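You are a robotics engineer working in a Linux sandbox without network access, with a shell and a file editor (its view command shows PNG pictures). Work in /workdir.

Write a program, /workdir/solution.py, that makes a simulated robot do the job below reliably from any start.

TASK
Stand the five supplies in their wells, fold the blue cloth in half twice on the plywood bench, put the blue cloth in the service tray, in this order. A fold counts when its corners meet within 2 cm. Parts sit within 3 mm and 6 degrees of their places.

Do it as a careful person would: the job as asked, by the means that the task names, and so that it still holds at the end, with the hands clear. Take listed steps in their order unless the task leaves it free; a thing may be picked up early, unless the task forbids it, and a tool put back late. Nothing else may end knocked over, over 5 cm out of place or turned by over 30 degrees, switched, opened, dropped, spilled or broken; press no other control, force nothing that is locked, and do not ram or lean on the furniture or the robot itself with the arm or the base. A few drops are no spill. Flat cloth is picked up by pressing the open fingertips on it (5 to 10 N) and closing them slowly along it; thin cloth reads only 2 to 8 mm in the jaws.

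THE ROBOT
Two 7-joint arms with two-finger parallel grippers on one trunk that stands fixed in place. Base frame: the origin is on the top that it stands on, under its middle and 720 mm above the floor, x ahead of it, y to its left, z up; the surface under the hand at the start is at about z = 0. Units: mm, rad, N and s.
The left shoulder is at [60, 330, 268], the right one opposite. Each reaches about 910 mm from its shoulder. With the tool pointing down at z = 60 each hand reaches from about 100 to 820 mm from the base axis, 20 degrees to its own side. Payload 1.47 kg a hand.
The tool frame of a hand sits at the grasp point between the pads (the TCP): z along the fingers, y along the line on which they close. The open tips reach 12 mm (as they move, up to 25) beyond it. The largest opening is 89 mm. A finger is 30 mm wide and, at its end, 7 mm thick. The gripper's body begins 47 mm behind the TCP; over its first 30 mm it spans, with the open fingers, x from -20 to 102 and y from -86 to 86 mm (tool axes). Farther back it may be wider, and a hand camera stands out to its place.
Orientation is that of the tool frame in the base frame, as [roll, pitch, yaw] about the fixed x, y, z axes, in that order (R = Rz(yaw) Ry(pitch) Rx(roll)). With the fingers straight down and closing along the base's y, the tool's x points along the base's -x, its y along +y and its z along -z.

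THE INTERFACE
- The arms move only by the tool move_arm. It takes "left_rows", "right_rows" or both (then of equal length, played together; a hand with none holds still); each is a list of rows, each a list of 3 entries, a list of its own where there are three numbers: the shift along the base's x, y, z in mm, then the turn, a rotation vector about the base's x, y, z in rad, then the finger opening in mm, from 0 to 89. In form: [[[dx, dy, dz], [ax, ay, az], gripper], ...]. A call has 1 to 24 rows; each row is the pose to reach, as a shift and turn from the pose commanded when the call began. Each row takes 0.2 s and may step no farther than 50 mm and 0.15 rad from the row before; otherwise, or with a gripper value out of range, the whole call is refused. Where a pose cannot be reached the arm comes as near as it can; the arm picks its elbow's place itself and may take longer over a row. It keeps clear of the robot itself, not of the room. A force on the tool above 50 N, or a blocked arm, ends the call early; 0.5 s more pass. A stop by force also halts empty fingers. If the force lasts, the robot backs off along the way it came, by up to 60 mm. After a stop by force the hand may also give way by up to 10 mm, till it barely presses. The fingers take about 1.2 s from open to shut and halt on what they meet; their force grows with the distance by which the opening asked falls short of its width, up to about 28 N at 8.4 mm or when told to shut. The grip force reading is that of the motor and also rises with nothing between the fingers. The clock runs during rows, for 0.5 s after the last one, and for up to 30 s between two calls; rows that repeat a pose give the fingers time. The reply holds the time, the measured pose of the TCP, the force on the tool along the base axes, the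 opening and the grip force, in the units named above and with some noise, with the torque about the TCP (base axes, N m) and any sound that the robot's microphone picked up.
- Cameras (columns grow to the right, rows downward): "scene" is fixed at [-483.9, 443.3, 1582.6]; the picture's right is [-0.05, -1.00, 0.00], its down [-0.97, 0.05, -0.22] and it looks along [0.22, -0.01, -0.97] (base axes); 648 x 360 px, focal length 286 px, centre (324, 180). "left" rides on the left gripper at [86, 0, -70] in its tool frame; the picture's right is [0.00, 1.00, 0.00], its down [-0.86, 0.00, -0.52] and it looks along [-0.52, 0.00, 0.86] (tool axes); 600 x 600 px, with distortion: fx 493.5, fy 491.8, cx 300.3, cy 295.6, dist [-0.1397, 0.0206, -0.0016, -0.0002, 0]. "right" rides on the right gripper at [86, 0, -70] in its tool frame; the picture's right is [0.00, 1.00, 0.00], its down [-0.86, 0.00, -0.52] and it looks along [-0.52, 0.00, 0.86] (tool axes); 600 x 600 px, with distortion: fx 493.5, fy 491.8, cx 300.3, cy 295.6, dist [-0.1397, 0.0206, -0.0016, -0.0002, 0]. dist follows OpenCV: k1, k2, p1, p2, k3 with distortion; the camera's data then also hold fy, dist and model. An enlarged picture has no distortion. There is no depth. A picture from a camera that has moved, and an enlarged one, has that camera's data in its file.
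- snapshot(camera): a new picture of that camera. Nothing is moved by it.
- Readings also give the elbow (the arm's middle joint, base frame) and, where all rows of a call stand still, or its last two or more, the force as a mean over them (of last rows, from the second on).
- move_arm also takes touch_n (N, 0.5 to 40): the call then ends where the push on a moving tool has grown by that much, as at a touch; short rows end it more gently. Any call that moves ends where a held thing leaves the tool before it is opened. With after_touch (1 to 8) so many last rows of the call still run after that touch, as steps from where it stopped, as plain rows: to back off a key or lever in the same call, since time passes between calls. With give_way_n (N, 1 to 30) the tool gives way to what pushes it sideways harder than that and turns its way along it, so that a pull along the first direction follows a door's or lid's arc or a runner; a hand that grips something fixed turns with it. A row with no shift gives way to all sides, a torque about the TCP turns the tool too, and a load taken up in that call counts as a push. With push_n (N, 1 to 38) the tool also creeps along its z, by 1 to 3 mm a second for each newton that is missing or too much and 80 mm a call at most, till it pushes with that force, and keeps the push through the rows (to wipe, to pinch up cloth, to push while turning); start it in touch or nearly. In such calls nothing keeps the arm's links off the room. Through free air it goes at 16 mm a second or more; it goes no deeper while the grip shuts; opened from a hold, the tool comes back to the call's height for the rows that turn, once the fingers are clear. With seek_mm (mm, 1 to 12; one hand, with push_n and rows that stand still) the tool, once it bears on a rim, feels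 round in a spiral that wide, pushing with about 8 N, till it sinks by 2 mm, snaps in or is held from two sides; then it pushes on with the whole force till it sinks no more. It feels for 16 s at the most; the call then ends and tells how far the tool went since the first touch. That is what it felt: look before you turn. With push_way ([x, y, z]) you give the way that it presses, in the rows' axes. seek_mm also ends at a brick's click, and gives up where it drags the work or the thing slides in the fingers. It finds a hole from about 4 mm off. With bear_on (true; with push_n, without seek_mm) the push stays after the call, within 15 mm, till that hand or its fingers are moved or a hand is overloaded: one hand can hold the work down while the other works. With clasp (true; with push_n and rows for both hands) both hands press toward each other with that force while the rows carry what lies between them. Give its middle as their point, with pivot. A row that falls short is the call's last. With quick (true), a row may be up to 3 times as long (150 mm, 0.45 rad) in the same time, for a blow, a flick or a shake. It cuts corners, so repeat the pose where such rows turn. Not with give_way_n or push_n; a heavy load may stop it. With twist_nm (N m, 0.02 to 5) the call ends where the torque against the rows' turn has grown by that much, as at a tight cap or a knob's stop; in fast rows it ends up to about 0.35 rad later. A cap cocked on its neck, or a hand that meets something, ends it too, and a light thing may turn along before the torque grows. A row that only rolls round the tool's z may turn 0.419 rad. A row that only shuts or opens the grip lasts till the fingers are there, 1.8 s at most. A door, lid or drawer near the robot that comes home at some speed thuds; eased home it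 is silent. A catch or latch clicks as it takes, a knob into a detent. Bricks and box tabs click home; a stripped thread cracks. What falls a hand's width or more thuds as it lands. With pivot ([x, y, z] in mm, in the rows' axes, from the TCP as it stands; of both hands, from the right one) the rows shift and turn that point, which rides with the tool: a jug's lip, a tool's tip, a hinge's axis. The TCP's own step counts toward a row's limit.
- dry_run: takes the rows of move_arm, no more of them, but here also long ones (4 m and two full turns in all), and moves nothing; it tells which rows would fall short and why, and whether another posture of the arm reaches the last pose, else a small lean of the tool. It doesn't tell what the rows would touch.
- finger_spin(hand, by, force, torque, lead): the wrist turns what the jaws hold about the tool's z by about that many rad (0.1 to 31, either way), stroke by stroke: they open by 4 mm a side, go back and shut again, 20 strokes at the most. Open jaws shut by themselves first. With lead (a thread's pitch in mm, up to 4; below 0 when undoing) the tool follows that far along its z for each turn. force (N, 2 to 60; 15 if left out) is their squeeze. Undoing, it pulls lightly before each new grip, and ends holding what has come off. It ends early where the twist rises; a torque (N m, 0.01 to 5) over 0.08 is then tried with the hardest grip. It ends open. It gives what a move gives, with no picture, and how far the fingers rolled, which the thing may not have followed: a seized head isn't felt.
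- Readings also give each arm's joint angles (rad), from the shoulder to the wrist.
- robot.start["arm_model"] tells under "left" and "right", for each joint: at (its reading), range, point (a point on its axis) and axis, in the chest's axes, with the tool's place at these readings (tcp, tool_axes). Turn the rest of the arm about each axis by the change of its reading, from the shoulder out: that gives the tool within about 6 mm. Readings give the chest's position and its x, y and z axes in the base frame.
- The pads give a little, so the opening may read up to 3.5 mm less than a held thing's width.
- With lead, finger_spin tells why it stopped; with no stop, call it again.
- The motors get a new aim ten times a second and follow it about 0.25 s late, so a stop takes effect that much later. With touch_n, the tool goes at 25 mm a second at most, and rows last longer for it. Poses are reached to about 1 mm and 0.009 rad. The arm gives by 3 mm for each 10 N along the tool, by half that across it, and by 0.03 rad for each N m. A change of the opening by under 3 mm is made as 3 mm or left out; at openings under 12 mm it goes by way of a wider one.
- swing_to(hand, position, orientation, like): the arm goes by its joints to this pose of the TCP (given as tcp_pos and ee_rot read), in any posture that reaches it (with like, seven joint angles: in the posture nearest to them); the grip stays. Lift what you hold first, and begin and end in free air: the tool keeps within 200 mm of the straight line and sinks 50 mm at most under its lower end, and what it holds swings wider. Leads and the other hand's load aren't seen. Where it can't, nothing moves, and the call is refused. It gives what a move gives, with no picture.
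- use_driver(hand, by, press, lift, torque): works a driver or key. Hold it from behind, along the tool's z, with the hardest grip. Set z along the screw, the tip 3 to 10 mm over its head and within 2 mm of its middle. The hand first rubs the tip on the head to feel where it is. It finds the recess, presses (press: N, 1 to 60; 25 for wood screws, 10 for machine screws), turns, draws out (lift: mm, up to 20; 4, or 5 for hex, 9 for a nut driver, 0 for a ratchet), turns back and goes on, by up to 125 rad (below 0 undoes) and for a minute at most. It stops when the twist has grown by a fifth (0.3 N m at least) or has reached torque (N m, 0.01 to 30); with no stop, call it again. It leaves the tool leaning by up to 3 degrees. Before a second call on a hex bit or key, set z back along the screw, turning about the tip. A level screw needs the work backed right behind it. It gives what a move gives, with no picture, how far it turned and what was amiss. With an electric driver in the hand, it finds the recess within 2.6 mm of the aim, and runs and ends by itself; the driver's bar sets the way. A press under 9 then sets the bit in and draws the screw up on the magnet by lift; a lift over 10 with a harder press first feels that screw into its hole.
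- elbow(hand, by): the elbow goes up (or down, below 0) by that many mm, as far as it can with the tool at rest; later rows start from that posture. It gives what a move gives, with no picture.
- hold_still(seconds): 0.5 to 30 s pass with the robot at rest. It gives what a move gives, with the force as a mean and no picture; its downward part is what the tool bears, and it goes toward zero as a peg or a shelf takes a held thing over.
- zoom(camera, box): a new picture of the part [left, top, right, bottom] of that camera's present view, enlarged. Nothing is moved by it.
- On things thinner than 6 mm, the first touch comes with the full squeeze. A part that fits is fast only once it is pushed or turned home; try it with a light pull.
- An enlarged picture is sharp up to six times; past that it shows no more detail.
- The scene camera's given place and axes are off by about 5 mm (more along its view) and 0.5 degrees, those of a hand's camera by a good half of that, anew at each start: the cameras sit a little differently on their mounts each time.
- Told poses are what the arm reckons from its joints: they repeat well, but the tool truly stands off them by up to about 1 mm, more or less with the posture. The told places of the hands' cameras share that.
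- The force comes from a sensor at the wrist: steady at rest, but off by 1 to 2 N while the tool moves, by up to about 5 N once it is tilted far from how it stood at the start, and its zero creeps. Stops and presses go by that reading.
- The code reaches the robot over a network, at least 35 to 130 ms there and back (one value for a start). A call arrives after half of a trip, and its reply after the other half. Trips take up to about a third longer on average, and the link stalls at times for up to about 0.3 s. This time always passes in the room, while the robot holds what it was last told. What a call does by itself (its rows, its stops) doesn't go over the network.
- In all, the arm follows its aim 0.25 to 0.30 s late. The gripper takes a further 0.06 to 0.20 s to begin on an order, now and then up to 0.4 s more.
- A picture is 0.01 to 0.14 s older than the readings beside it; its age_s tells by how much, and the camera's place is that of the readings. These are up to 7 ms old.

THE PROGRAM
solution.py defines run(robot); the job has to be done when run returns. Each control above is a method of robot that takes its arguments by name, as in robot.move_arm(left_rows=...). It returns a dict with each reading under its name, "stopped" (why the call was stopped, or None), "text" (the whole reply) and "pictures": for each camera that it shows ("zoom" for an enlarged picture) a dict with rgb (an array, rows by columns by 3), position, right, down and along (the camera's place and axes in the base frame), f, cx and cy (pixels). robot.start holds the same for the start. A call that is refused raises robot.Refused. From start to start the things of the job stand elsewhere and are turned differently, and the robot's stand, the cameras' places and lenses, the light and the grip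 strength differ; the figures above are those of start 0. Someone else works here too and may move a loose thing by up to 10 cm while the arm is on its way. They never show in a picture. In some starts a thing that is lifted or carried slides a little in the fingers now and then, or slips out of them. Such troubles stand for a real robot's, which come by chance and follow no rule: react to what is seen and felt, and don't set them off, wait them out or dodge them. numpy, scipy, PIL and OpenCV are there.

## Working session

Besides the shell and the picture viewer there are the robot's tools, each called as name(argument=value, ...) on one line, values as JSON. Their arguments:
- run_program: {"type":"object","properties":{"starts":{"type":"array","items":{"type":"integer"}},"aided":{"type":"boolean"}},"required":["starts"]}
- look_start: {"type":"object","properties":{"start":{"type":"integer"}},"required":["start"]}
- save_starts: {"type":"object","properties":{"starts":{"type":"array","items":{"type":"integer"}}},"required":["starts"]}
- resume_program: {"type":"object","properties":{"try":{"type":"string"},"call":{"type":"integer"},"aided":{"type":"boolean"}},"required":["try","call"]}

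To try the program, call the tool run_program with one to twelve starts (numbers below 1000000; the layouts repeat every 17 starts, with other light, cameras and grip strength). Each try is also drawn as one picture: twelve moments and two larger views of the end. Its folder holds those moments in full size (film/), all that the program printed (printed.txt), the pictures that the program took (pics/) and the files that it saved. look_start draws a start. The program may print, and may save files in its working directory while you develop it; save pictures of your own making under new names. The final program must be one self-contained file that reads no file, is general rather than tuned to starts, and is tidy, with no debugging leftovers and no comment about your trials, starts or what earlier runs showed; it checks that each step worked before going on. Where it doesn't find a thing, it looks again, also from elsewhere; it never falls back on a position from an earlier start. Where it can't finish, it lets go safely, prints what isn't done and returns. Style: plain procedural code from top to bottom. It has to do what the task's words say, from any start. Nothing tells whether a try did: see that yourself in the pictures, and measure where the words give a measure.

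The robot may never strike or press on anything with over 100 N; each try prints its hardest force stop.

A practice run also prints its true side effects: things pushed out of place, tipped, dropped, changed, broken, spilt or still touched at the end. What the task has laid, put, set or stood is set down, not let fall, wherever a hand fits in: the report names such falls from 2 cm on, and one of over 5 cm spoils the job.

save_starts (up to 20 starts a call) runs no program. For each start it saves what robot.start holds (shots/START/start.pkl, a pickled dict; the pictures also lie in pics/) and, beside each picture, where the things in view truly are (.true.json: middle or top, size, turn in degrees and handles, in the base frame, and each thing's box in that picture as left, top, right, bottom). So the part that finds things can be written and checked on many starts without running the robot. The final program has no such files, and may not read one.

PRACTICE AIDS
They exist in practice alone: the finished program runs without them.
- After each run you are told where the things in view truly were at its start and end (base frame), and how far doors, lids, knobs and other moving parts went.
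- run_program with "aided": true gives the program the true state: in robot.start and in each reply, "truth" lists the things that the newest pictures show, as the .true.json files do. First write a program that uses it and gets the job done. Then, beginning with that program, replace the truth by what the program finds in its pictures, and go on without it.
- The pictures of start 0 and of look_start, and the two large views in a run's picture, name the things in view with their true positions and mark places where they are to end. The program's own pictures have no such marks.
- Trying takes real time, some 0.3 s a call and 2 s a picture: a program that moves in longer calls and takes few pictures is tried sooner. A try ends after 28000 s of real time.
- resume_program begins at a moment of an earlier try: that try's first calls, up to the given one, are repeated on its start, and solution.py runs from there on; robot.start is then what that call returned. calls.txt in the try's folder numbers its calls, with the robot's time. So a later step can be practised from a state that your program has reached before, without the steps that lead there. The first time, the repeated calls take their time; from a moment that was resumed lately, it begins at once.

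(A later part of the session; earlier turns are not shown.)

```bash
cd /workdir; cat src/5_see_cloth.py src/6_cloth.py
```

```text
# ---------------------------------------------------------------- seeing the cloth

SIDE = 336


def cloth_outline(top, low):
    """The outline of the largest blue patch in a top view, or None."""
    red, green, blue = cv2.split(cv2.GaussianBlur(top, (0, 0), 0.8))
    blueness = (blue - red) / (blue + red + 12)
    core = ((blueness > 0.18) & (green > 1.1 * red) & (blue > 25)).astype(np.uint8)
    core = cv2.morphologyEx(core, cv2.MORPH_OPEN, disc(3))
    if core.sum() < 1500:
        return None
    bench = cv2.dilate(core, disc(31)) > cv2.dilate(core, disc(15))
    limit = np.median(blueness[bench])
    near = cv2.dilate(core, disc(13)) | cv2.morphologyEx(core, cv2.MORPH_CLOSE, disc(35))
    mask = near & (blueness > (limit + np.median(blueness[core > 0])) / 2 - 0.08)
    mask = cv2.morphologyEx(mask, cv2.MORPH_OPEN, disc(3))
    contours = cv2.findContours(mask, cv2.RETR_EXTERNAL, cv2.CHAIN_APPROX_NONE)[0]
    return max(contours, key=cv2.contourArea)[:, 0] + np.asarray(low, float)


def area_of(outline):
    return cv2.contourArea(outline.astype(np.float32))


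def tips_of(outline, radius=30):
    """The outline's tips, sharpest first, each as (place, inward direction, share of a disc that is cloth)."""
    pixels = np.round(outline - outline.min(0) + radius + 1).astype(np.int32)
    mask = np.zeros(pixels.max(0)[::-1] + radius + 2, np.float32)
    cv2.drawContours(mask, [pixels[:, None]], -1, 1, -1)
    y, x = np.mgrid[-radius:radius + 1, -radius:radius + 1].astype(np.float32)
    ring = (x * x + y * y <= radius * radius).astype(np.float32)
    share, dx, dy = [cv2.filter2D(mask, -1, k)[pixels[:, 1], pixels[:, 0]] for k in (ring / ring.sum(), ring * x, ring * y)]
    tips = []
    for i in np.argsort(share):
        if share[i] < 0.45 and all(size(outline[i] - tip[0]) > 30 for tip in tips):
            tips.append((outline[i], unit([dx[i], dy[i]]), share[i]))
    return tips


def fit_edge(outline, a, b):
    """The outline's straight edge near a to b, as (point, direction, share of its length that is on the line)."""
    point, along, length = (a + b) / 2, unit(b - a), size(b - a)
    for band in (14, 7, 4):
        s, off = (outline - point) @ along, (outline - point) @ across(along)
        chosen = (abs(s) < length / 2 - 6) & (abs(off) < band)
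        if chosen.sum() < 20:
            return point, along, 0
        slope, offset = np.polyfit(s[chosen], off[chosen], 1)
        point, along = point + across(along) * offset, unit(along + across(along) * slope)
    return point, along, len(np.unique(np.floor(s[chosen] / 4))) * 4 / (length - 8)


def crossing(first, second):
    return first[0] + first[1] * np.linalg.solve(np.array([first[1], -second[1]]).T, second[0] - first[0])[0]


def corners_of(outline, along):
    """The corners of a roughly rectangular outline, anticlockwise, beginning with the side that runs along a direction."""
    box = cv2.boxPoints(cv2.minAreaRect(outline.astype(np.float32))).astype(float)
    box = np.roll(box, -np.argmax([unit(box[(k + 1) % 4] - box[k]) @ along for k in range(4)]), 0)
    edges = [fit_edge(outline, box[k], box[(k + 1) % 4]) for k in range(4)]
    return np.array([crossing(edges[k - 1], edges[k]) for k in range(4)])


def side_middles(outline):
    """The middles of the left and right edges if the cloth lies spread out, else None."""
    tips = [tip[0] for tip in tips_of(outline) if tip[2] < 0.33]
    for a, b in [(a, b) for a in tips for b in tips]:
        back = across(unit(a - b)) * 200
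        if abs(size(b - a) - SIDE) > 16 or unit(b - a)[0] < 0.9 or area_of(outline) < 0.8 * SIDE**2 or (outline.mean(0) - a) @ back < 0:
            continue
        front, left, right = fit_edge(outline, a, b), fit_edge(outline, a, a + back), fit_edge(outline, b, b + back)
        note('   edges', a, b, np.round([front[2], left[2], right[2]], 2).tolist())  #DBG
        if min(front[2], left[2], right[2]) > 0.8:
            return crossing(front, left) + left[1] * SIDE / 2, crossing(front, right) + right[1] * SIDE / 2
    return None


def see_cloth(hand, camera, target, tag='look'):
    """Looks from a place at the bench right of the tray; gives the cloth's outline or None."""
    travel(hand, camera_pose(hand, np.array(camera), [*target, 0], np.pi))
    picture = take_picture(hand)
    low = np.round([S['tray'][0] + 124, -400])
    S['view'] = top_view(picture, low, (low[0] + 640, 500), 2.), low
    outline = cloth_outline(*S['view'])
    keep_cloth(tag, picture, *S['view'], outline, [t[0] for t in tips_of(outline)] if outline is not None else [])  #DBG
    return outline


def look_at_cloth(centre, height=590, tag='look'):
    return see_cloth('right', (*centre, height), centre, tag)


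def front_edge():
    """Where the plywood ends toward the front in the last view."""
    top, low = S['view']
    red, _, blue = cv2.split(top[:, 180:430])
    warmth = np.median((red - blue) / (red + blue + 12), 1)
    v = low[1] + np.arange(3, len(warmth) - 3)
    return v[np.argmax((warmth[:-6] - warmth[6:]) * (v > S['tray'][1] + TRAY_HALF[1]) * (np.median(red, 1)[6:] > 3))]


# ---------------------------------------------------------------- handling the cloth

def pinch_pose(hand, at, ridge, width, least=0):
    """Open fingertips on the bench at a place, set to raise a ridge along a direction, which the camera looks along."""
    toward = unit(ridge) * np.sign(ridge @ (at - shoulder(hand)))
    p = leaning(hand, (*at, 0), [0, 0, tip_length(width)], heading(ridge), toward, least, width)
    return shifted(p, toward * min(13, 60 * size(p[3:5])), -tip_height(p))


def pinch(poses, push=6, still=None):
    """Presses on the cloth and closes along it; the finger on the side `still` stays where it is."""
    move({hand: [shifted(p, up=45), shifted(p, up=8)] for hand, p in poses.items()}, step=30)
    for _ in range(3):
        rows = {}
        for hand in poses:
            p, width = pose(hand), max(opening(hand), 6)
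            widths = [width] * 3 + list(np.linspace(width, 6, 9)[1:]) + [0, 0]
            rows[hand] = [shifted(p, (still[hand] if still else np.zeros(2)) * (width - max(w, 6)) / 2 + 0.03 * k, 0, w) for k, w in enumerate(widths)]
        if move(rows, push_n=push):
            break
    for hand in poses:
        S['hold'][hand] = np.array([-np.clip(axes(pose(hand))[2, 0] * 40, -12, 12), 0, 22])
    move({hand: [shifted(pose(hand), up=14)] for hand in poses})
    note('   pinched', {h: opening(h) for h in poses})  #DBG


def holds_cloth(hand):
    return S['grip'][hand] == 0 and opening(hand) > 1.2


def held_at(hand):
    p = pose(hand)
    return p[:3] + axes(p) @ S['hold'][hand]


def carrying(hand, at, z, yaw, least=0, toward=None):
    """The pose that has the pinched cloth at a place; the right wrist stays far enough out to keep its elbow off the wall."""
    inward = shoulder(hand) - at
    if hand == 'right' and size(inward) < 410:
        toward, least = inward, np.arcsin(min((410 - size(inward)) / 270, 0.7)) / DEG
    return leaning(hand, (*at, z), S['hold'][hand], yaw, toward, least)


def move_pairs(pairs, step=38):
    return move({hand: [pair[hand] for pair in pairs] for hand in HANDS}, step=step)


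def let_go(hands, outward=np.zeros(2), width=32):
    """Opens while drawing off, so that neither finger drags the cloth."""
    rows = {}
    for hand in hands:
        steps = [(14, 6, 0), (22, 10, 0)] + [(width, width / 2 - 1 + by, up) for by, up in ((0, 3), (2, 15), (4, 40), (4, 110))]
        rows[hand] = [shifted(pose(hand), outward * by, up, w) for w, by, up in steps]
        rows[hand] = [shifted(p, up=max(0, 2 - tip_height(p))) for p in rows[hand]]
    for _ in range(2):
        if move(rows):
            break


def pinch_tip(hand, tip, depth=30, push=8):
    """Pinches the cloth near a tip, as nearly along its middle line as the reach allows."""
    place, inward, _ = tip
    at, outward = place + inward * depth, unit(place - shoulder(hand))
    for share in (0, 0.2, 0.5, 1, 3):
        ridge = unit(inward + outward * np.sign(outward @ inward) * share) * (1 if hand == 'right' else -1)
        p = pinch_pose(hand, at, ridge, 36)
        if size(p[3:5]) < 42 * DEG:
            break
    travel(hand, shifted(p, up=110))
    pinch({hand: p}, push)
    if not holds_cloth(hand):
        let_go([hand])
    return holds_cloth(hand)


def park_left():
    travel('left', make_pose('left', (200, 380, 330), np.pi, (20 * DEG, 0), 36))


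def drag_out():
    """Hangs the held cloth over the front edge and drags it onto the bench; gives its trailing corner, or None."""
    start, along = np.array([max(S['tray'][0] + 155, 490), S['edge'] + 45]), way(-80 * DEG)
    here, yaw = held_at('right')[:2], pose('right')[5]
    move({'right': [carrying('right', here, 200, yaw), carrying('right', (here + start) / 2, 430, yaw)]})
    if not holds_cloth('right'):
        return None
    move({'right': [carrying('right', start, z, np.pi) for z in (480, 250, 70)] + [carrying('right', start + along * 380, 60, np.pi)]})
    target, drawn = start + along * 110, 380
    while drawn < 580:
        outline = see_cloth('left', (*(target - U * 50), 300), target, 'trail')
        if outline is not None and outline[:, 1].max() < S['edge'] - 8:
            return min(tips_of(outline), key=lambda tip: tip[0] @ along + 100 * tip[2], default=None)
        drawn += 48
        move({'right': [carrying('right', start + along * drawn, 45, np.pi)]})
    return None


def lay_out_wide(slack):
    """Lifts the cloth with both hands and lays it down by dragging it."""
    tray_u, edge, start = S['tray'][0], S['edge'], held_at('left')[:2]
    line, yaws = held_at('right')[:2] - start, np.array([pose(hand)[5] for hand in HANDS])
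    span, middle = size(line) - slack, np.array([tray_u + 140, edge - 130])

    def pair(left, z, angle, yaws=(180 * DEG, np.pi)):
        return {'left': carrying('left', left, z, yaws[0], 14), 'right': carrying('right', left + way(angle) * span, z, yaws[1])}
    forward = span > 335 and S['variant']
    move_pairs([pair(start + (middle - start) * s, z, heading(line) * (1 - s) - 25 * DEG * s, yaws + (np.pi - yaws) * s)
                for s, z in ((0, 100), (0.33, 230), (0.66, 330), (1, 380))], 45)
    note('   span', round(size(line)), round(span), opening('left'), opening('right'))  #DBG
    if forward or not (holds_cloth('left') and holds_cloth('right')):
        end, ahead, ends = np.array([max(tray_u + 190, 510), edge - 25]), way(68 * DEG), (158 * DEG, 158 * DEG)
        move_pairs([pair(end - ahead * s, z, -22 * DEG, ends) for s, z in ((350, 310), (345, 275), (220, 205), (60, 45), (0, 8))])
        return let_go(['right'], ahead)
    over, end = np.array([tray_u + min(190, 485 - span), edge + 40]), np.array([tray_u + 210, edge - 325])
    angle, end = -np.interp(span, [310, 430], [0, 25]) * DEG, end + V * np.interp(span, [310, 430], [0, 70])
    ends = np.array([215, 145]) * DEG if S['variant'] else np.array([195, 180]) * DEG
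    move_pairs([pair(over, z, 0) for z in (380, 200, 55)], 45)
    move_pairs([pair(over + (end - over) * s, z, angle * s, ends) for s, z in ((0.5, 50), (0.85, 30), (1, 8))])
    let_go(['right'], -V)


def next_tip(outline):
    """The tip that is most likely a neighbour of the corner in the left hand."""
    hold = held_at('left')[:2]
    tips = [tip for tip in tips_of(outline) if size(tip[0] - hold) > 200 and size(tip[0] - shoulder('right')) < 850]
    ring = [tip for tip in tips if 262 < size(tip[0] - hold) < 340]
    return min(ring or tips, key=lambda tip: tip[2], default=None)


def spread_cloth():
    """Spreads the cloth flat right of the tray; gives the middles of its side edges, or None."""
    centre = S['tray'] + [365, 55]
    park_left()
    outline = look_at_cloth(centre, tag='heap')
    S['edge'] = front_edge()
    note('   edge', S['edge'])  #DBG
    for attempt in range(4):
        tips = [tip for tip in tips_of(outline) if 400 < size(tip[0] - shoulder('right')) < 760]
        corner = drag_out() if pinch_tip('right', tips[0]) else None
        if corner is not None and pinch_tip('left', corner):
            for lay in range(4):
                lay_out_wide(-15 if lay == 0 else 2)
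                outline = look_at_cloth(centre, tag='wide')
                tip = next_tip(outline)
                if side_middles(outline) or not holds_cloth('left') or tip is None or lay == 3:
                    break
                note('   pick', tip, round(size(tip[0] - held_at('left')[:2])))  #DBG
                for depth, push in ((38, 8), (38, 12), (44, 8), (34, 12)):
                    if holds_cloth('right'):
                        move({'right': [shifted(pose('right'), up=-10)]})
                        let_go(['right'])
                    if pinch_tip('right', tip, depth, push) and 1.6 < opening('right') < 3.6:
                        break
                if not holds_cloth('right'):
                    break
        let_go([hand for hand in HANDS if S['grip'][hand] == 0] or ['right'], -V)
        park_left()
        outline = look_at_cloth(centre, tag='spread')
        middles = side_middles(outline)
        if middles:
            return middles
    return None


def fold_once(left, right):
    """Lifts the spread cloth by its middle line, so that it hangs doubled, and lays it down as a strip."""
    along = unit(right - left)
    poses = {'left': pinch_pose('left', left + along * 14, -along, 36, 12), 'right': pinch_pose('right', right - along * 18, -along, 36)}
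    for hand in HANDS:
        travel(hand, shifted(poses[hand], up=110))
    pinch(poses)
    start = held_at('left')[:2]
    span = size(held_at('right')[:2] - start)

    def pair(left, z, angle):
        return {'left': carrying('left', left, z, angle + np.pi, 15), 'right': carrying('right', left + way(angle) * span, z, angle + np.pi)}
    origin = np.array([max(S['tray'][0], 340), S['edge']])
    move_pairs([pair(start, z, heading(along)) for z in (60, 130, 195)], 30)
    move_pairs([pair(origin + [195, 32], z, 0) for z in (195, 40)])
    take_picture('scene'); true_corners('hang')  #DBG
    move_pairs([pair(origin + at, z, angle * DEG) for at, z, angle in
                (((245, 5), 40, -22), ((260, -35), 35, -45), ((240, -82), 30, -65), ((180, -110), 9, -65))], 30)
    let_go(HANDS, way(-155 * DEG))
    park_left()
    return look_at_cloth(origin + [315, -215], 450, 'strip')


def fold_again(corners):
    """Lifts the strip by its middle line, so that it hangs doubled, and lays it down as a square."""
    closed, free = corners[:2].mean(0), corners[2:].mean(0)
    along = unit(free - closed)
    for k, (width, push) in enumerate(((48, 3), (60, 3), (48, 2), (60, 5))):
        poses = {'left': pinch_pose('left', closed + along * 12, -along, width, 30), 'right': pinch_pose('right', free - along * 12, -along, width)}
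        if k == 0:
            for hand in ('right', 'left'):
                travel(hand, shifted(poses[hand], up=110))
        pinch(poses, push)
        if 4 < opening('right') or k == 3:
            break
        move({hand: [shifted(pose(hand), up=-10)] for hand in HANDS})
        move({hand: [shifted(pose(hand), 0.03 * k * U, 0, w) for k, w in enumerate([0, 0, *np.linspace(8, width, 8)])] for hand in HANDS}, push_n=3)
    start = held_at('left')[:2]
    span = size(held_at('right')[:2] - start) + 3

    def pair(left, z, angle):
        return {'left': carrying('left', left, z, angle + np.pi, 34, way(angle) + unit(left - shoulder('left'))),
                'right': carrying('right', left + way(angle) * span, z, angle + np.pi, 0, across(way(angle)))}
    origin = np.array([S['tray'][0], S['edge']])
    move({hand: [shifted(pose(hand), up=z) for z in (25, 95, 170)] for hand in HANDS}, step=15)
    take_picture('scene'); true_corners('lifted'); note('   lifted', opening('left'), opening('right'))  #DBG
    move_pairs([pair(origin + [235, 32], z, 0) for z in (190, 40)], 35)
    take_picture('scene'); true_corners('hang')  #DBG
    move_pairs([pair(origin + at, z, angle * DEG) for at, z, angle in
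                (((250, -10), 40, -15), ((255, -55), 35, -35), ((235, -95), 30, -50), ((200, -125), 10, -50))], 30)
    let_go(HANDS, way(-140 * DEG))
    park_left()
    return look_at_cloth(origin + [310, -125], 330, 'square')


def put_in_tray(corners):
    """Drags the folded cloth by its fold over the tray's wall into the compartment."""
    fold, ahead = corners[:2].mean(0), unit(corners[:2].mean(0) - corners[2:].mean(0))
    p = pinch_pose('right', fold - ahead * 19, across(ahead), 48)
    p[3:5] -= ahead * 3 * DEG
    travel('right', shifted(p, up=110))
    pinch({'right': p}, 5, {'right': -ahead})
    start, middle = held_at('right')[:2], compartment()
    turn = 270 * DEG - p[5]
    move({'right': [carrying('right', at, z, p[5] + turn * s) for at, z, s in
                    ((start + ahead * 45, 35, 0.4), (middle + U * 150, 65, 1), (middle + U * 40, 60, 1), (middle - U * 40, 40, 1), (middle - U * 70, 18, 1))]}, step=25)
    let_go(['right'], -U, 30)
    travel('right', camera_pose('right', np.array([*(compartment() + [120, 150]), 350]), [*compartment(), 0], np.pi))
    picture = take_picture('right'); true_corners('tray'); keep('tray', picture=picture)  #DBG
```

```bash
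cd /workdir; cat dev/begin.py; echo ------; cat dev/exp_e2.py; echo ------; cat dev/exp_e4.py; echo -----; cat dev/exp_cloth.py; cat build.sh; cat dev/sh.sh; cat dev/seq.py dev/raw.py
```

```text
class Late(Exception): pass
def begin(robot, cap=1e9):
    S.update({'camera error': {}}, robot=robot, reply=robot.start, truth=robot.start.get('truth'), frame=Rot.from_euler('z', -45 * DEG).as_matrix(), hold={},
             grip={h: (89. if robot.start[h + '_gripper_width'] > 85 else 0. if robot.start[h + '_gripper_width'] < 10 else robot.start[h + '_gripper_width']) for h in HANDS})
    take_picture('scene')
    top = [t for t in S['truth'] + (robot.start.get('truth') or []) if t['name'] == 'service tray' and 'top' in t]
    S['tray'] = (np.array(top[0]['top']) @ S['frame'])[:2] - [0, 34] if top else (np.array(truth('service tray')['centre']) @ S['frame'])[:2]
    S['row'] = np.array([S['tray'][0] + 2, S['tray'][1] - 122, 0])
    S['cap'] = cap
_take = take_picture
def take_picture(hand):
    if S['reply']['time'] > S.get('cap', 1e9): raise Late()
    return _take(hand)
def true_calibration(hand='right'):
    """camera error from the true boxes is not known: use the wells, as the real program does"""
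    travel('left', make_pose('left', (100, 330, 330), np.pi))
    calibrate('right', [(200, 260, 450, 250), (120, 100, 280, 350), (200, 200, 280, 180), (50, 110, 280, 110)])
------


def tc(tag=''):
    take_picture('scene')
    return true_corners(tag)[:, :2]


def shots(tag):
    for h in HANDS: keep(tag + '_' + h, picture=take_picture(h))


def put_down(end, ahead, yaws, leans):
    move_pairs([{h: carrying(h, end[h] - ahead * back, z, yaws[h], *leans[h]) for h in HANDS} for back, z in ((35, 42), (8, 18), (0, 5))], 25)
    tc('placed')
    move({h: [shifted(pose(h), 0.5 * k * U, 0, w) for k, w in enumerate((12, 20, 28, 36, 36))] for h in HANDS})
    move({h: [shifted(pose(h), up=z) for z in (10, 40)] + [backed_off(shifted(pose(h), up=40), 70)] for h in HANDS})
    park_left()


def e1():
    C = tc('start'); idx = dict(zip(HANDS, sorted(np.argsort(-C[:, 1])[:2], key=lambda i: C[i, 0])))
    tips = {h: C[idx[h]] for h in HANDS}
    along = unit(tips['right'] - tips['left']); ahead = across(along)
    inward = {'left': unit(along - ahead), 'right': unit(-along - ahead)}
    poses = {h: pinch_pose(h, tips[h] + inward[h] * 30, inward[h] * (1 if h == 'right' else -1), 36) for h in HANDS}
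    for h in HANDS:
        travel(h, shifted(poses[h], up=110))
    pinch(poses, 7, {'left': unit(along + ahead), 'right': unit(ahead - along)})
    if not (holds_cloth('left') and holds_cloth('right')): return tc('lost')
    at = {h: held_at(h)[:2] for h in HANDS}
    depth = {h: (at[h] - tips[h]) @ inward[h] for h in HANDS}
    note('   depth', depth)
    span = size(at['right'] - at['left'])

    def pair(left, z, yaws=(150 * DEG, 210 * DEG)):
        return {'left': carrying('left', left, z, yaws[0], 14), 'right': carrying('right', left + U * span, z, yaws[1])}
    u, edge = S['tray'][0] + 190, S['edge']
    move_pairs([pair(at['left'] - V * 30, 120), pair(at['left'] - V * 90, 250), pair(np.array([u, edge - 80]), 360), pair(np.array([u, edge + 40]), 360)])
    move_pairs([pair(np.array([u, edge + 40]), 55), pair(np.array([u, edge - 320]), 55)], 45)
    tc('dragged')
    move_pairs([pair(np.array([u, edge - 270]), 85), pair(np.array([u, edge - 150]), 85, (185 * DEG, 215 * DEG))], 30)
    C = tc('over'); shots('over')
    others = sorted([i for i in range(4) if i not in idx.values()], key=lambda i: C[i, 0])
    goal = dict(zip(HANDS, C[others]))
    along = unit(goal['right'] - goal['left']); ahead = across(along)
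    inward = {'left': unit(along - ahead), 'right': unit(-along - ahead)}
    yaws = {'left': heading(along) + 135 * DEG, 'right': heading(along) + 225 * DEG}
    end = {h: goal[h] + inward[h] * depth[h] + ahead * 4 for h in HANDS}
    extra = max(0, size(end['right'] - end['left']) - span - 3)
    note('   extra', extra)
    end = {'left': end['left'] + along * extra / 2, 'right': end['right'] - along * extra / 2}
    put_down(end, ahead, yaws, {h: (0, -way(yaws[h])) for h in HANDS})
    return look_at_cloth(np.array([u + 150, edge - 150]), 450, 'strip')


def e2(corners):
    C = tc('strip'); held = np.argsort(C[:, 0])[:2]; free = np.argsort(C[:, 0])[2:]
    tip, crest = C[held].mean(0), corners[0]
    note('   corners', corners)
    side = unit(tip - crest); inner = -across(side)
    inward = unit(inner - side)
    poses = {'left': pinch_pose('left', tip + inward * 33, -inward, 38), 'right': pinch_pose('right', crest + inner * 14 + side * 20, -inner, 38)}
    for h in HANDS[::-1]:
        travel(h, shifted(poses[h], up=110))
    pinch(poses, 6, {'left': -unit(inner + side), 'right': side})
    at = {h: held_at(h)[:2] for h in HANDS}
    depth = (at['left'] - tip) @ inward
    span = size(at['right'] - at['left']); angle = heading(at['right'] - at['left'])
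    turn0 = heading(-side)

    def pair(left, z, turn, yaws=(0, 0)):
        return {'left': carrying('left', left, z, turn + 225 * DEG + yaws[0], 20), 'right': carrying('right', left + way(angle - turn0 + turn) * span, z, turn + 270 * DEG + yaws[1])}
    u, edge = S['tray'][0] + 190, S['edge']
    move_pairs([pair(at['left'] + U * 10, 70, turn0)])
    tc('lifted'); shots('lifted')
    move_pairs([pair(at['left'] + U * 50, 200, turn0), pair(np.array([u + 30, edge - 170]), 340, -60 * DEG), pair(np.array([u, edge - 380]), 340, 0)])
    tc('up')
    move_pairs([pair(np.array([u, edge + v]), z, 0) for v, z in ((-370, 320), (-310, 290), (-170, 180), (-50, 60), (20, 55))], 35)
    tc('dragged')
    move_pairs([pair(np.array([u, edge - 30]), 85, 0), pair(np.array([u, edge - 150]), 85, 0, (-40 * DEG, -40 * DEG))], 30)
    C = tc('over'); shots('over')
    goal = C[free].mean(0)
    left = goal + way(45 * DEG) * depth - V * 4
    put_down({'left': left, 'right': left + way(angle - turn0) * span}, -V, {'left': 225 * DEG, 'right': 270 * DEG}, {'left': (20, None), 'right': (0, None)})
    return look_at_cloth(left + [60, 60], 330, 'square')


def run(robot):
    begin(robot)
    S['edge'] = S['tray'][1] + 248
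    outline = e1()
    e2(corners_of(outline, U))
------


def tc(tag=''):
    take_picture('scene')
    return true_corners(tag)[:, :2]


def at_tip(hand, at, z, yaw, lean):
    p = make_pose(hand, (*at, z), yaw, lean)
    p[:3] -= axes(p) @ [0, 0, 24.5]
    return shifted(p, up=max(0, 2 - tip_height(p)))


def scoop(edge, inward, depth, extra=0):
    for k, (more, skew) in enumerate(((0, ANG), (5, -ANG), (-3, ANG), (8, 0))):
        width = depth + more + 10 + extra
        way_in = way(heading(inward) + skew * DEG)
        ridge = across(way_in) * np.sign(across(way_in) @ -V)
        p = pinch_pose('right', edge + inward * (depth + more - width / 2), ridge, width)
        if k == 0: travel('right', shifted(p, up=110))
        pinch({'right': p}, 5, {'right': way_in})
        if opening('right') < 7: return skew * DEG
        move({'right': [shifted(pose('right'), up=-9)] + [shifted(pose('right'), -way_in * w / 2, -9, w) for w in (12, 20, 28, 36, 40)]})
        tc('again')


def run(robot):
    begin(robot)
    travel('left', make_pose('left', (100, 420, 330), np.pi, (20 * DEG, 0), 36))
    C = tc('start')
    tip, goal = C[3], C[2]
    skew = scoop(tip - V * OFF, -U, DEPTH)
    start = held_at('right')[:2]
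    end = goal + U * (tip[0] - start[0] + 2) + V * (start[1] - tip[1])
    path = [at_tip('right', start + (end - start) * s, z, 270 * DEG + skew * (1 - 2 * s), U * a * DEG) for s, z, a in ((0.06, 45, 0), (0.28, 85, 10), (0.52, 100, 25))]
    move({'right': path}, step=20)
    tc('top'); take_picture('right')
    move({'right': [at_tip('right', start + (end - start) * s, z, 270 * DEG + skew * (1 - 2 * s), U * a * DEG) for s, z, a in ((0.78, 70, LEAN), (0.94, 32, LEAN), (1, 16, LEAN))]}, step=20)
    tc('placed'); take_picture('right')
    p = pose('right'); y = np.array([np.cos(LEAN * DEG), np.sin(LEAN * DEG)])
    opened = [shifted(p, -U * w * 0.25, y[1] * w / 2, w) for w in (12, 22, 32, 44, 44)]
    move({'right': opened + [backed_off(opened[-1], 30), backed_off(opened[-1], 90)]}, step=15)
    outline = look_at_cloth(goal + [85, -85], 330, 'square')
    C = tc('square'); tip = C.mean(0)
    if np.ptp(C[:, 0]) > 45: return
    skew = scoop(np.array([C[:, 0].max(), tip[1] - OFF]), U, DEPTH, np.ptp(C[:, 0]))
    start = held_at('right')[:2]; end = compartment() + [-62, 84 - OFF]
    move({'right': [at_tip('right', start + (end - start) * s, z, 270 * DEG + skew, (0, 0)) for s, z in ((0.05, 30), (0.15, 55))]}, step=20)
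    tc('lifted'); take_picture('right')
    move({'right': [at_tip('right', start + (end - start) * s, z, 270 * DEG + skew, (0, 0)) for s, z in ((0.5, 55), (0.85, 35), (1, 14))]}, step=20)
    tc('in')
    move({'right': [shifted(pose('right'), -U * w / 2, 0, w) for w in (12, 20, 28, 36, 36)] + [shifted(pose('right'), -U * 18, z, 36) for z in (20, 110)]})
    travel('right', camera_pose('right', np.array([*(compartment() + [100, 100]), 330]), [*compartment(), 0], np.pi))
    take_picture('right'); true_corners('tray')
-----


def run(robot):
    begin(robot, 190)
    S['variant'] = int(truth('blue cloth')['centre'][0]) % 3 > 0; print('variant', S['variant'])
    try:
        true_calibration()
        middles = spread_cloth()
        print('flat' if middles else 'not flat', round(S['reply']['time']))
        if middles:
            S['cap'] = 1e9
            outline = fold_once(*middles)
            outline = fold_again(corners_of(outline, way(-65 * DEG)))
            put_in_tray(corners_of(outline, way(-50 * DEG)))
    except Late:
        print('late')
#!/bin/bash
cd /workdir; cat src/0_debug.py src/[1-8]_*.py ${@:-src/9_main.py} > solution.py; python3 -c "import solution"; rm -f log.txt
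#!/bin/bash
sed 's/left hand would fall short//; s/(1 is at the shoulder)//; s/no clear posture reaches the last pose from here/NOCLEAR/; s/; the commanded.*//; s/the force on the tool changed by as much as was asked/touch/; s/ q\[.*//; s/out of reach, approached as far as the arm can//; s/np.float64//g; s/array//g' | cut -c1-${1:-140}
import sys,glob,cv2,numpy as np
# seq.py run ncols start[:offset]... : rows of top views (SKIP env: tags to leave out)
import os
run=sys.argv[1]; n=int(sys.argv[2]); rows=[]; skip=os.environ.get('SKIP','trail').split(','); only=os.environ.get('ONLY')
sz=int(1560/n)
for s in sys.argv[3:]:
    s,_,k0=s.partition(':'); k0=int(k0 or 0)
    fs=[f for f in sorted(glob.glob(f'/workdir/runs/{run}_start{s}/K*.png')) if not any(k and k in f for k in skip) and (not only or any(k in f for k in only.split(',')))][k0:][:n]; ims=[]
    for f in fs:
        im=cv2.imread(f); H,W=im.shape[:2]
        im=im[60:680,0:600]; im=cv2.resize(im,(sz,int(sz*620/600)),interpolation=cv2.INTER_AREA)
        cv2.putText(im,s+' '+f.split('/')[-1][1:-4],(2,12),0,0.4,(0,255,255),1); ims.append(im)
    ims+=[np.zeros((int(sz*620/600),sz,3),np.uint8)]*(n-len(ims)); rows.append(np.hstack(ims))
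cv2.imwrite('/tmp/m.png',np.vstack(rows))
import sys,pickle,cv2,numpy as np
# raw.py cols size pkl... : raw pictures with true corners
sys.path.insert(0,'/workdir/dev'); from lib import *
cols,sz=int(sys.argv[1]),int(sys.argv[2]); ims=[]
for f in sys.argv[3:]:
    d=pickle.load(open(f,'rb')); p=d['picture']; C=[t for t in d['truth'] if t['name']=='blue cloth' and 'centre' in t]
    C=np.array(C[0]['own_corners'])@d['frame']; c=C.mean(0)[:2]; 
    low=np.round([d['tray'][0]-130,-400]); o=cloth_outline(top_view(p,low,(1100,500),2.),low)
    c=(o.min(0)+o.max(0))/2; h=int(np.ptp(o,axis=0).max()/2+20); k=sz/(2*h)
    u,v=np.meshgrid(c[0]-h+np.arange(sz)/k,c[1]+h-np.arange(sz)/k)
    im=np.ascontiguousarray(colours_at(p,np.dstack([u,v,np.full(u.shape,2.)]))[...,::-1]); im=np.clip(im*(200/np.percentile(im,97)),0,255).astype(np.uint8)
    for i,q in enumerate(C):
        x=(int((q[0]-c[0]+h)*k),int((c[1]+h-q[1])*k)); cv2.circle(im,x,2,(0,0,255),-1); cv2.putText(im,f'{i}',(x[0]+4,x[1]),0,0.35,(0,255,255),1)
    cv2.putText(im,f.split('runs/')[-1][:-4],(2,12),0,0.4,(0,255,255),1); ims.append(im)
ims+=[np.zeros_like(ims[0])]*(-len(ims)%cols)
cv2.imwrite('/tmp/m.png',np.vstack([np.hstack(ims[i:i+cols]) for i in range(0,len(ims),cols)]))
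```

```bash
cd /workdir; cat dev/exp_e3.py; echo ----; cat dev/exp_supplies.py; echo ----; cat src/2_tray.py; sed -n 1,60p src/4_supplies.py
```

```text
def tc(tag=''):
    take_picture('scene')
    return true_corners(tag)[:, :2]


def run(robot):
    begin(robot)
    C = tc('start')
    tips = {'left': C[2], 'right': C[3]}
    poses, still = {}, {}
    for h, s in zip(HANDS, (1, -1)):
        kind, inner, side = KINDS[h], U * s, -V
        diag = unit(inner + side)
        if kind == 'both':
            poses[h], still[h] = pinch_pose(h, tips[h] + diag * 22, -s * diag, 78), np.zeros(2)
        if kind == 'wide':
            poses[h], still[h] = pinch_pose(h, tips[h] + diag * 46, -s * diag, 60), np.zeros(2)
        if kind == 'side':
            poses[h], still[h] = pinch_pose(h, tips[h] + inner * 16 + side * 15, -U, 46), side
        if kind == 'end':
            poses[h], still[h] = pinch_pose(h, tips[h] + inner * 13 + side * 18, V if h == 'left' else -V, 46), inner
        travel(h, shifted(poses[h], up=110))
    pinch(poses, PUSH, still)
    tc('pinched')
    move({h: [shifted(pose(h), U * (8 if h == 'left' else -8), up=45)] for h in HANDS})
    tc('lifted')
    for h in HANDS: take_picture(h)
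    move({h: [shifted(pose(h), U * (-8 if h == 'left' else 8) - still[h] * 10, up=-53)] for h in HANDS})
    move({h: [shifted(pose(h), -still[h] * w / 2 + 0.02 * w * U, 0, w) for w in (12, 20, 28, 36, 36)] for h in HANDS})
    move({h: [shifted(pose(h), up=z) for z in (10, 40)] + [backed_off(shifted(pose(h), up=40), 50)] for h in HANDS})
    tc('released')
    for h in HANDS: take_picture(h)
----


def run(robot):
    S.update({'robot': robot, 'reply': robot.start, 'frame': np.eye(3), 'hold': {}, 'camera error': {}, 'grip': dict.fromkeys(HANDS, 89.)})
    overview = find_tray()
    travel('left', make_pose('left', (100, 330, 330), np.pi))
    calibrate('right', [(200, 260, 450, 250), (120, 100, 280, 350), (200, 200, 280, 180), (50, 110, 280, 110)])
    travel('right', make_pose('right', (720, -230, 330), np.pi))
    calibrate('left', [(0, 60, 250, 100), (0, 106, 240, 270), (0, 180, 200, 270)], [overview])
    print('left', stand_supplies(), round(S['reply']['time']), S['tries'].values())
----


# ---------------------------------------------------------------- the tray and its wells

# Diameter, height, diameter of the cap, colours of body and cap, and the well's place along the row.
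SUPPLIES = {
    'contact spray can': (38, 100, 35.4, 'red', 'red', 94.5),
    'flux bottle': (32, 70, 17.4, 'yellow', 'dark', 44.5),
    'solder tube': (24, 70, 22.0, 'green', 'dark', 0.5),
    'glue tube': (20, 60, 18.4, 'orange', 'dark', -39.5),
    'paste jar': (44, 48, 40.6, 'cream', 'dark', -91.5)}
WELL_AT = np.array([supply[5] for supply in SUPPLIES.values()])
RIM_RADIUS = np.array([supply[0] / 2 + 4.8 for supply in SUPPLIES.values()])
RIM_Z, FLOOR_Z, WALL_Z, MAT_Z = 24, 4, 30, 12
TRAY_HALF, COMPARTMENT_HALF = np.array([122, 156]), 117


def rim_scores(top):
    """For each well, how much the surroundings of each pixel look like its bright rim."""
    bright = np.log(cv2.GaussianBlur(top.max(2), (0, 0), 0.7) + 20)
    ridges = cv2.morphologyEx(bright, cv2.MORPH_TOPHAT, disc(9)).clip(0, 0.3)
    r = np.hypot(*np.mgrid[-34:35, -34:35])
    scores = []
    for radius in RIM_RADIUS - 1.8:
        on, off = abs(r - radius) < 1.6, abs(abs(r - radius) - 4.5) < 1.5
        scores.append(cv2.filter2D(ridges, -1, on / on.sum() - off / off.sum()))
    return scores


def rough_wells(picture, low, high):
    """The centres of the row of wells to a millimetre or two, or None."""
    scores = rim_scores(top_view(picture, low, high, RIM_Z))
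    ends = []
    for score in (scores[0], scores[-1]):
        rows, columns = np.nonzero((score == cv2.dilate(score, disc(9))) & (score > 0.02))
        ends.append(np.column_stack([columns, rows])[np.argsort(-score[rows, columns])[:60]])
    scores = [cv2.dilate(score, disc(5)) for score in scores]
    shares = (WELL_AT[:, None] - WELL_AT[0]) / (WELL_AT[-1] - WELL_AT[0])
    rows = [a + (b - a) * shares for a in ends[0] for b in ends[1] if abs(size(b - a) - np.ptp(WELL_AT)) < 9]
    totals = [sum(score[round(y), round(x)] for score, (x, y) in zip(scores, row)) for row in rows]
    note('   row score', max(totals, default=0))  #DBG
    return rows[np.argmax(totals)] + low if rows and max(totals) > 0.5 else None


def rim_centre(picture, centre, radius):
    """The centre of a well from the outer edge of its rim, or None where too little of that is seen."""
    rays = way(np.arange(0, 360, 6) * DEG).T
    for reach in (2.6, 1.6):
        steps = np.arange(-reach, reach + 0.01, 0.1)
        inner, outer = [colours_at(picture, np.dstack([centre + rays[:, None] * (radius + steps + d)[:, None],
                                                       np.full((len(rays), len(steps)), RIM_Z)])) for d in (-0.6, 0.6)]
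        contrast = cv2.GaussianBlur(np.linalg.norm(outer - inner, axis=2), (7, 1), 0)
        edge = steps[contrast.argmax(1)]
        fit = least_squares(lambda x: np.r_[rays @ x[:2] + x[2] - edge, x[2]], np.zeros(3), loss='cauchy', f_scale=0.2)
        centre = centre + fit.x[:2]
    return centre if np.mean((abs(fit.fun[:-1]) < 0.4) & (contrast.max(1) > 12)) > 0.7 else None


def wells_in(picture, low, high):
    """The centres of the wells that a picture shows well, by their number."""
    rough = rough_wells(picture, low, high)
    centres = [] if rough is None else [rim_centre(picture, *well) for well in zip(rough, RIM_RADIUS)]
    return {k: centre for k, centre in enumerate(centres) if centre is not None}


def row_of(place):
    """The centres of the wells for a place [u, v, turn] of the row."""
    return place[:2] + np.outer(WELL_AT, way(place[2]))


def place_of(wells):
    """The place of the row that fits the centres of two or more wells."""
    numbers, centres = list(wells), np.array(list(wells.values()))
    along = unit((WELL_AT[numbers] - WELL_AT[numbers].mean()) @ centres)
    return np.array([*(centres.mean(0) - along * WELL_AT[numbers].mean()), heading(along)])


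def set_row(place):
    S['row'], S['tray'] = place, place[:2] + across(way(place[2])) * 122 - way(place[2]) * 2


def find_tray():
    """Looks for the wells and sets the bench frame by their row; gives the picture that showed them."""
    for at in ((240, -40), (330, -220), (380, 60), (200, 150)):
        outward = heading(np.subtract(at, shoulder('left')))
        travel('left', camera_pose('left', np.array([*at, 560.]), [*at, 0], outward + 210 * DEG))
        picture = take_picture('left')
        wells = wells_in(picture, np.subtract(at, 420), np.add(at, 420))
        if len(wells) >= 3:
            place = place_of(wells)
            S['frame'] = Rot.from_euler('z', place[2]).as_matrix()
            set_row(np.array([*(place[:2] @ S['frame'][:2, :2]), 0]))
            picture = in_frame(picture, S['frame'])
            S['grey'] = np.median(top_view(picture, S['tray'] - [90, 50], S['tray'] + [90, 120], FLOOR_Z), (0, 1))
            return picture
    return None


def camera_error(pictures):
    """The error of a camera's told place, and the row's place, from views of the wells from several sides."""
    seen = [(picture, k, project(picture, [*centre, RIM_Z])) for picture in pictures
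            for k, centre in wells_in(picture, np.round(S['row'][:2]) - 170, np.round(S['row'][:2]) + 170).items()]

    def misfit(x):
        wells = np.column_stack([row_of(x[6:]), np.full(5, RIM_Z)])
        errors = [(project(corrected(picture, x[:6]), wells[k]) - pixel) * size(picture['position'] - wells[k]) / picture['f']
                  for picture, k, pixel in seen]
        return np.r_[np.ravel(errors) / 0.8, x[:3] / 2.5, x[3:6] / 0.004]
    fit = least_squares(misfit, np.r_[np.zeros(6), S['row']], x_scale='jac', loss='soft_l1', f_scale=2)
    note('   camera', len(seen), np.round(fit.x[:3], 1).tolist(), np.round(fit.x[3:6] / DEG, 2).tolist(), np.round(fit.x[6:] * [1, 1, 1 / DEG], 2).tolist(), round(np.std(fit.fun[:-6]) * 0.8, 2))  #DBG
    return fit.x[:6], fit.x[6:], len(seen)


def calibrate(hand, views, pictures=()):
    """Finds how a hand's camera truly sits; each view is the camera's offset from the row, its height and a yaw."""
    pictures, middle = list(pictures), S['row'][:2]
    for u, v, z, yaw in views:
        travel(hand, camera_pose(hand, np.array([*(middle + [u, v]), z]), [*middle, RIM_Z], yaw * DEG))
        pictures.append(take_picture(hand))
        keep('cal', picture=pictures[-1], hand=hand, pose=pose(hand))  #DBG
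    S['camera error'][hand], place, count = camera_error(pictures)
    if hand == 'left':
        set_row(place)
    return count >= 8


# ---------------------------------------------------------------- handling the supplies (left hand)

def top_of(name, place):
    return place[2] + half_height(name, place)


def well_of(name):
    return row_of(S['row'])[list(SUPPLIES).index(name)]


def is_in_well(name, place):
    return size(place[3:]) < 0.12 and size(place[:3] - standing(name, well_of(name))[:3]) < 6


def compartment():
    return S['tray'] + across(way(S['row'][2])) * 34


def squared(axis):
    """The nearest upright or level direction."""
    return UP if axis[2] > np.cos(np.pi / 4) else unit(axis * [1, 1, 0])


def grasp_pose(name, place, yaw, lean, along=0):
    """Open fingers round the top of a standing supply, or round a lying one at a distance from its middle."""
    diameter, height = SUPPLIES[name][:2]
    foot, axis = foot_and_axis(name, place)
    level = height - min(height - 35, 21) if stands(place) else height * 0.45 + along
    R = turning(squared(axis), axis) @ axes([0, 0, 0, *lean, yaw])
    p = backed_off(pose_with('left', foot + axis * level, R, diameter), tip_length(diameter) - 12)
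    return shifted(p, up=max(0, place[2] - half_height(name, place) + 2.5 - tip_height(p)), grip=diameter + 18)


def clearance(p, others, load=()):
    """How far the fingers, the gripper's body and points of its load stay from the tray's walls and the other supplies."""
    fingers = [[x, side * (p[6] / 2 + y), z] for x in (-15, 0, 15) for side in (-1, 1) for y, z in ((0, 24), (7, 24), (11, 0), (20, -25))]
    body = [[x, y, -47] for x in (-37, 0, 37) for y in (-75, -50, -25, 0, 25, 50, 75)] + [[70, 0, -47], [102, 0, -47]]
    points = p[:3] + np.array([*fingers, *body, *load]) @ axes(p).T
    inside = abs(p[:2] - compartment()).max() < COMPARTMENT_HALF
    aside = COMPARTMENT_HALF - abs(points[:, :2] - compartment()).max(1) if inside else (abs(points[:, :2] - S['tray']) - TRAY_HALF).max(1)
    gaps = [np.maximum(aside, points[:, 2] - np.where(inside | (points[:, 1] > S['row'][1] + 30), WALL_Z, RIM_Z))]
    for name, place in others.items():
        foot, axis = foot_and_axis(name, place)
        level = (points - foot) @ axis
        out = np.linalg.norm(points - foot - np.outer(level, axis), axis=1) - SUPPLIES[name][0] / 2
        gaps.append(np.max([out, -level, level - SUPPLIES[name][1]], 0))
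    return min(np.min(gaps), 18)


def choose_grasp(name, place, grips, others):
    """Brings the hand near a supply for the plainest grip (yaw, lean, distance from the middle) that is clear and in reach.

    Each further try at a supply favours another yaw and strays more from the plainest grip."""
    tries = S['tries'][name]
    favoured = heading(place[:2] - shoulder('left')) + np.pi + (0, -0.8, 0.8, -1.4, 1.4)[tries % 5]
    poses = [grasp_pose(name, place, *grip) for grip in grips]
    gaps = [clearance(p, others) for p in poses]
    costs = [abs(p[5] - favoured) + 3 * size(p[3:5]) + max(grip[2] / 40, -grip[2] / 15) - min(gap, 12) / 3 + np.random.rand() * tries / 3
```

View /workdir/start0/pics/000_scene.png

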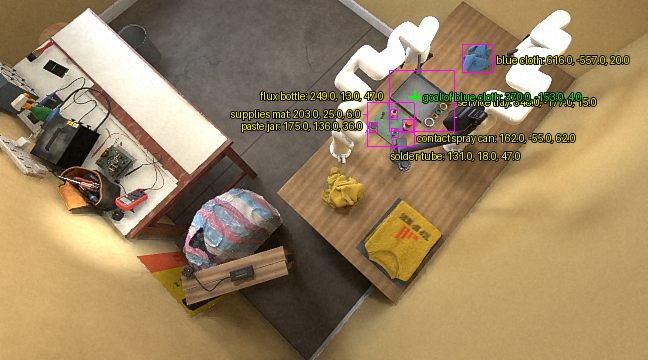

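```bash
cd /workdir; ls runs | tail -4; for r in 046 047; do echo == $r; grep -E "CLOTH|pinched|>>" runs/${r}_start0/log.txt | dev/sh.sh 170; ls runs/${r}_start0 runs/${r}_start0/pics; done; cat dev/mont.py; cat dev/lib.py
```

```text
044_start0
045_start0
046_start0
047_start0
== 046
   CLOTH start 170 [[858, 296, 12], [543, 298, 9], [529, 304, 2], [864, 298, 2]] [315, 17, 335, 12, 330, 321] 0.51 16.0
   pinched {'right': 10.3}
   CLOTH top 183 [[711, 290, 98], [546, 300, 9], [531, 305, 1], [862, 293, 11]] [188, 18, 331, 174, 205, 316] 0.43 112.0
   CLOTH placed 186 [[593, 288, 32], [544, 300, 9], [531, 305, 2], [773, 342, 1]] [54, 16, 245, 190, 70, 232] 0.36 38.0
   CLOTH square 193 [[553, 288, 24], [545, 301, 10], [531, 305, 1], [773, 342, 1]] [20, 17, 245, 227, 36, 232] 0.36 30.0
   CLOTH square 193 [[553, 288, 24], [545, 301, 10], [531, 305, 1], [773, 342, 1]] [20, 17, 245, 227, 36, 232] 0.36 30.0
   pinched {'right': 2.3}
   CLOTH lifted 206 [[634, 297, 12], [624, 310, 10], [610, 315, 1], [765, 310, 36]] [16, 17, 159, 134, 31, 143] 0.27 78.0
   CLOTH in 213 [[479, 281, 30], [489, 296, 22], [486, 303, 21], [327, 255, 11]] [19, 9, 166, 155, 25, 167] 0.3 41.0
   CLOTH tray 219 [[479, 282, 30], [489, 296, 22], [486, 303, 21], [322, 255, 8]] [19, 8, 171, 161, 24, 172] 0.31 41.0
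runs/046_start0:
K01_square.pkl
K01_square.png
calls.txt
film
film.png
log.txt
pics
printed.txt
solution.py

runs/046_start0/pics:
108_right.json
108_right.png
109_scene.json
109_scene.png
111_scene.json
111_scene.png
119_scene.json
119_scene.png
120_right.json
120_right.png
122_scene.json
122_scene.png
123_right.json
123_right.png
127_right.json
127_right.png
128_scene.json
128_scene.png
136_scene.json
136_scene.png
137_right.json
137_right.png
140_scene.json
140_scene.png
144_right.json
144_right.png
== 047
   CLOTH start 170 [[858, 296, 12], [543, 298, 9], [529, 304, 2], [864, 298, 2]] [315, 17, 335, 12, 330, 321] 0.51 16.0
   pinched {'right': 1.5}
   CLOTH top 184 [[709, 275, 110], [544, 300, 9], [530, 305, 1], [863, 296, 3]] [195, 18, 334, 189, 212, 319] 0.45 113.0
   CLOTH placed 187 [[570, 260, 39], [542, 301, 8], [528, 305, 1], [770, 344, 1]] [58, 16, 245, 220, 72, 232] 0.36 39.0
   CLOTH square 194 [[544, 279, 14], [543, 301, 10], [528, 305, 1], [770, 344, 1]] [22, 18, 245, 236, 33, 231] 0.36 29.0
   CLOTH square 194 [[544, 279, 14], [543, 301, 10], [528, 305, 1], [770, 344, 1]] [22, 18, 245, 236, 33, 231] 0.36 29.0
runs/047_start0:
K01_square.pkl
K01_square.png
calls.txt
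film
film.png
log.txt
pics
printed.txt
solution.py

runs/047_start0/pics:
108_right.json
108_right.png
109_scene.json
109_scene.png
111_scene.json
111_scene.png
119_scene.json
119_scene.png
120_right.json
120_right.png
122_scene.json
122_scene.png
123_right.json
123_right.png
127_right.json
127_right.png
128_scene.json
128_scene.png
import sys,glob
from PIL import Image,ImageDraw
def mont(files,out='/tmp/m.png',cols=3,sz=600):
    n=len(files); rows=(n+cols-1)//cols
    W=Image.new('RGB',(sz*min(cols,n),sz*rows))
    for i,f in enumerate(files):
        im=Image.open(f).convert('RGB'); s=sz/max(im.size); im=im.resize((int(im.width*s),int(im.height*s)),Image.LANCZOS)
        ImageDraw.Draw(im).text((3,3),'/'.join(f.split('/')[-3:]).replace('pics/','')[:40],fill=(255,255,0))
        W.paste(im,((i%cols)*sz,(i//cols)*sz))
    W.save(out)
if __name__=='__main__':
    mont(sys.argv[3:],cols=int(sys.argv[1]),sz=int(sys.argv[2]))
import sys,json,glob,pickle,os,cv2,numpy as np
os.chdir('/tmp')
for f in sorted(glob.glob('/workdir/src/[0-8]_*.py')): exec(compile(open(f).read(),f,'exec'))
os.chdir('/workdir')
LOG=sys.stdout
FRAME=Rot.from_euler('z',-45*DEG).as_matrix()
S['frame']=FRAME
def load(png):
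    p=json.load(open(png[:-4]+'.json')); p['rgb']=cv2.imread(png)[...,::-1].copy()
    for k in ('position','right','down','along'): p[k]=FRAME.T@np.array(p[k],float)
    return p
def things(start):
    T={}
    for f in glob.glob(f'/workdir/shots/{start%17}/pics/*.true.json'):
        for t in json.load(open(f))['things']:
            if 'centre' in t: T[t['name']]=dict(t,uv=np.array(t['centre'])@FRAME)
    return T
```

```bash
cd /workdir; python3 dev/mont.py 3 520 runs/046_start0/pics/{120,123,127}_right.png runs/047_start0/pics/{120,123,127}_right.png
```

```text
(no output)
```

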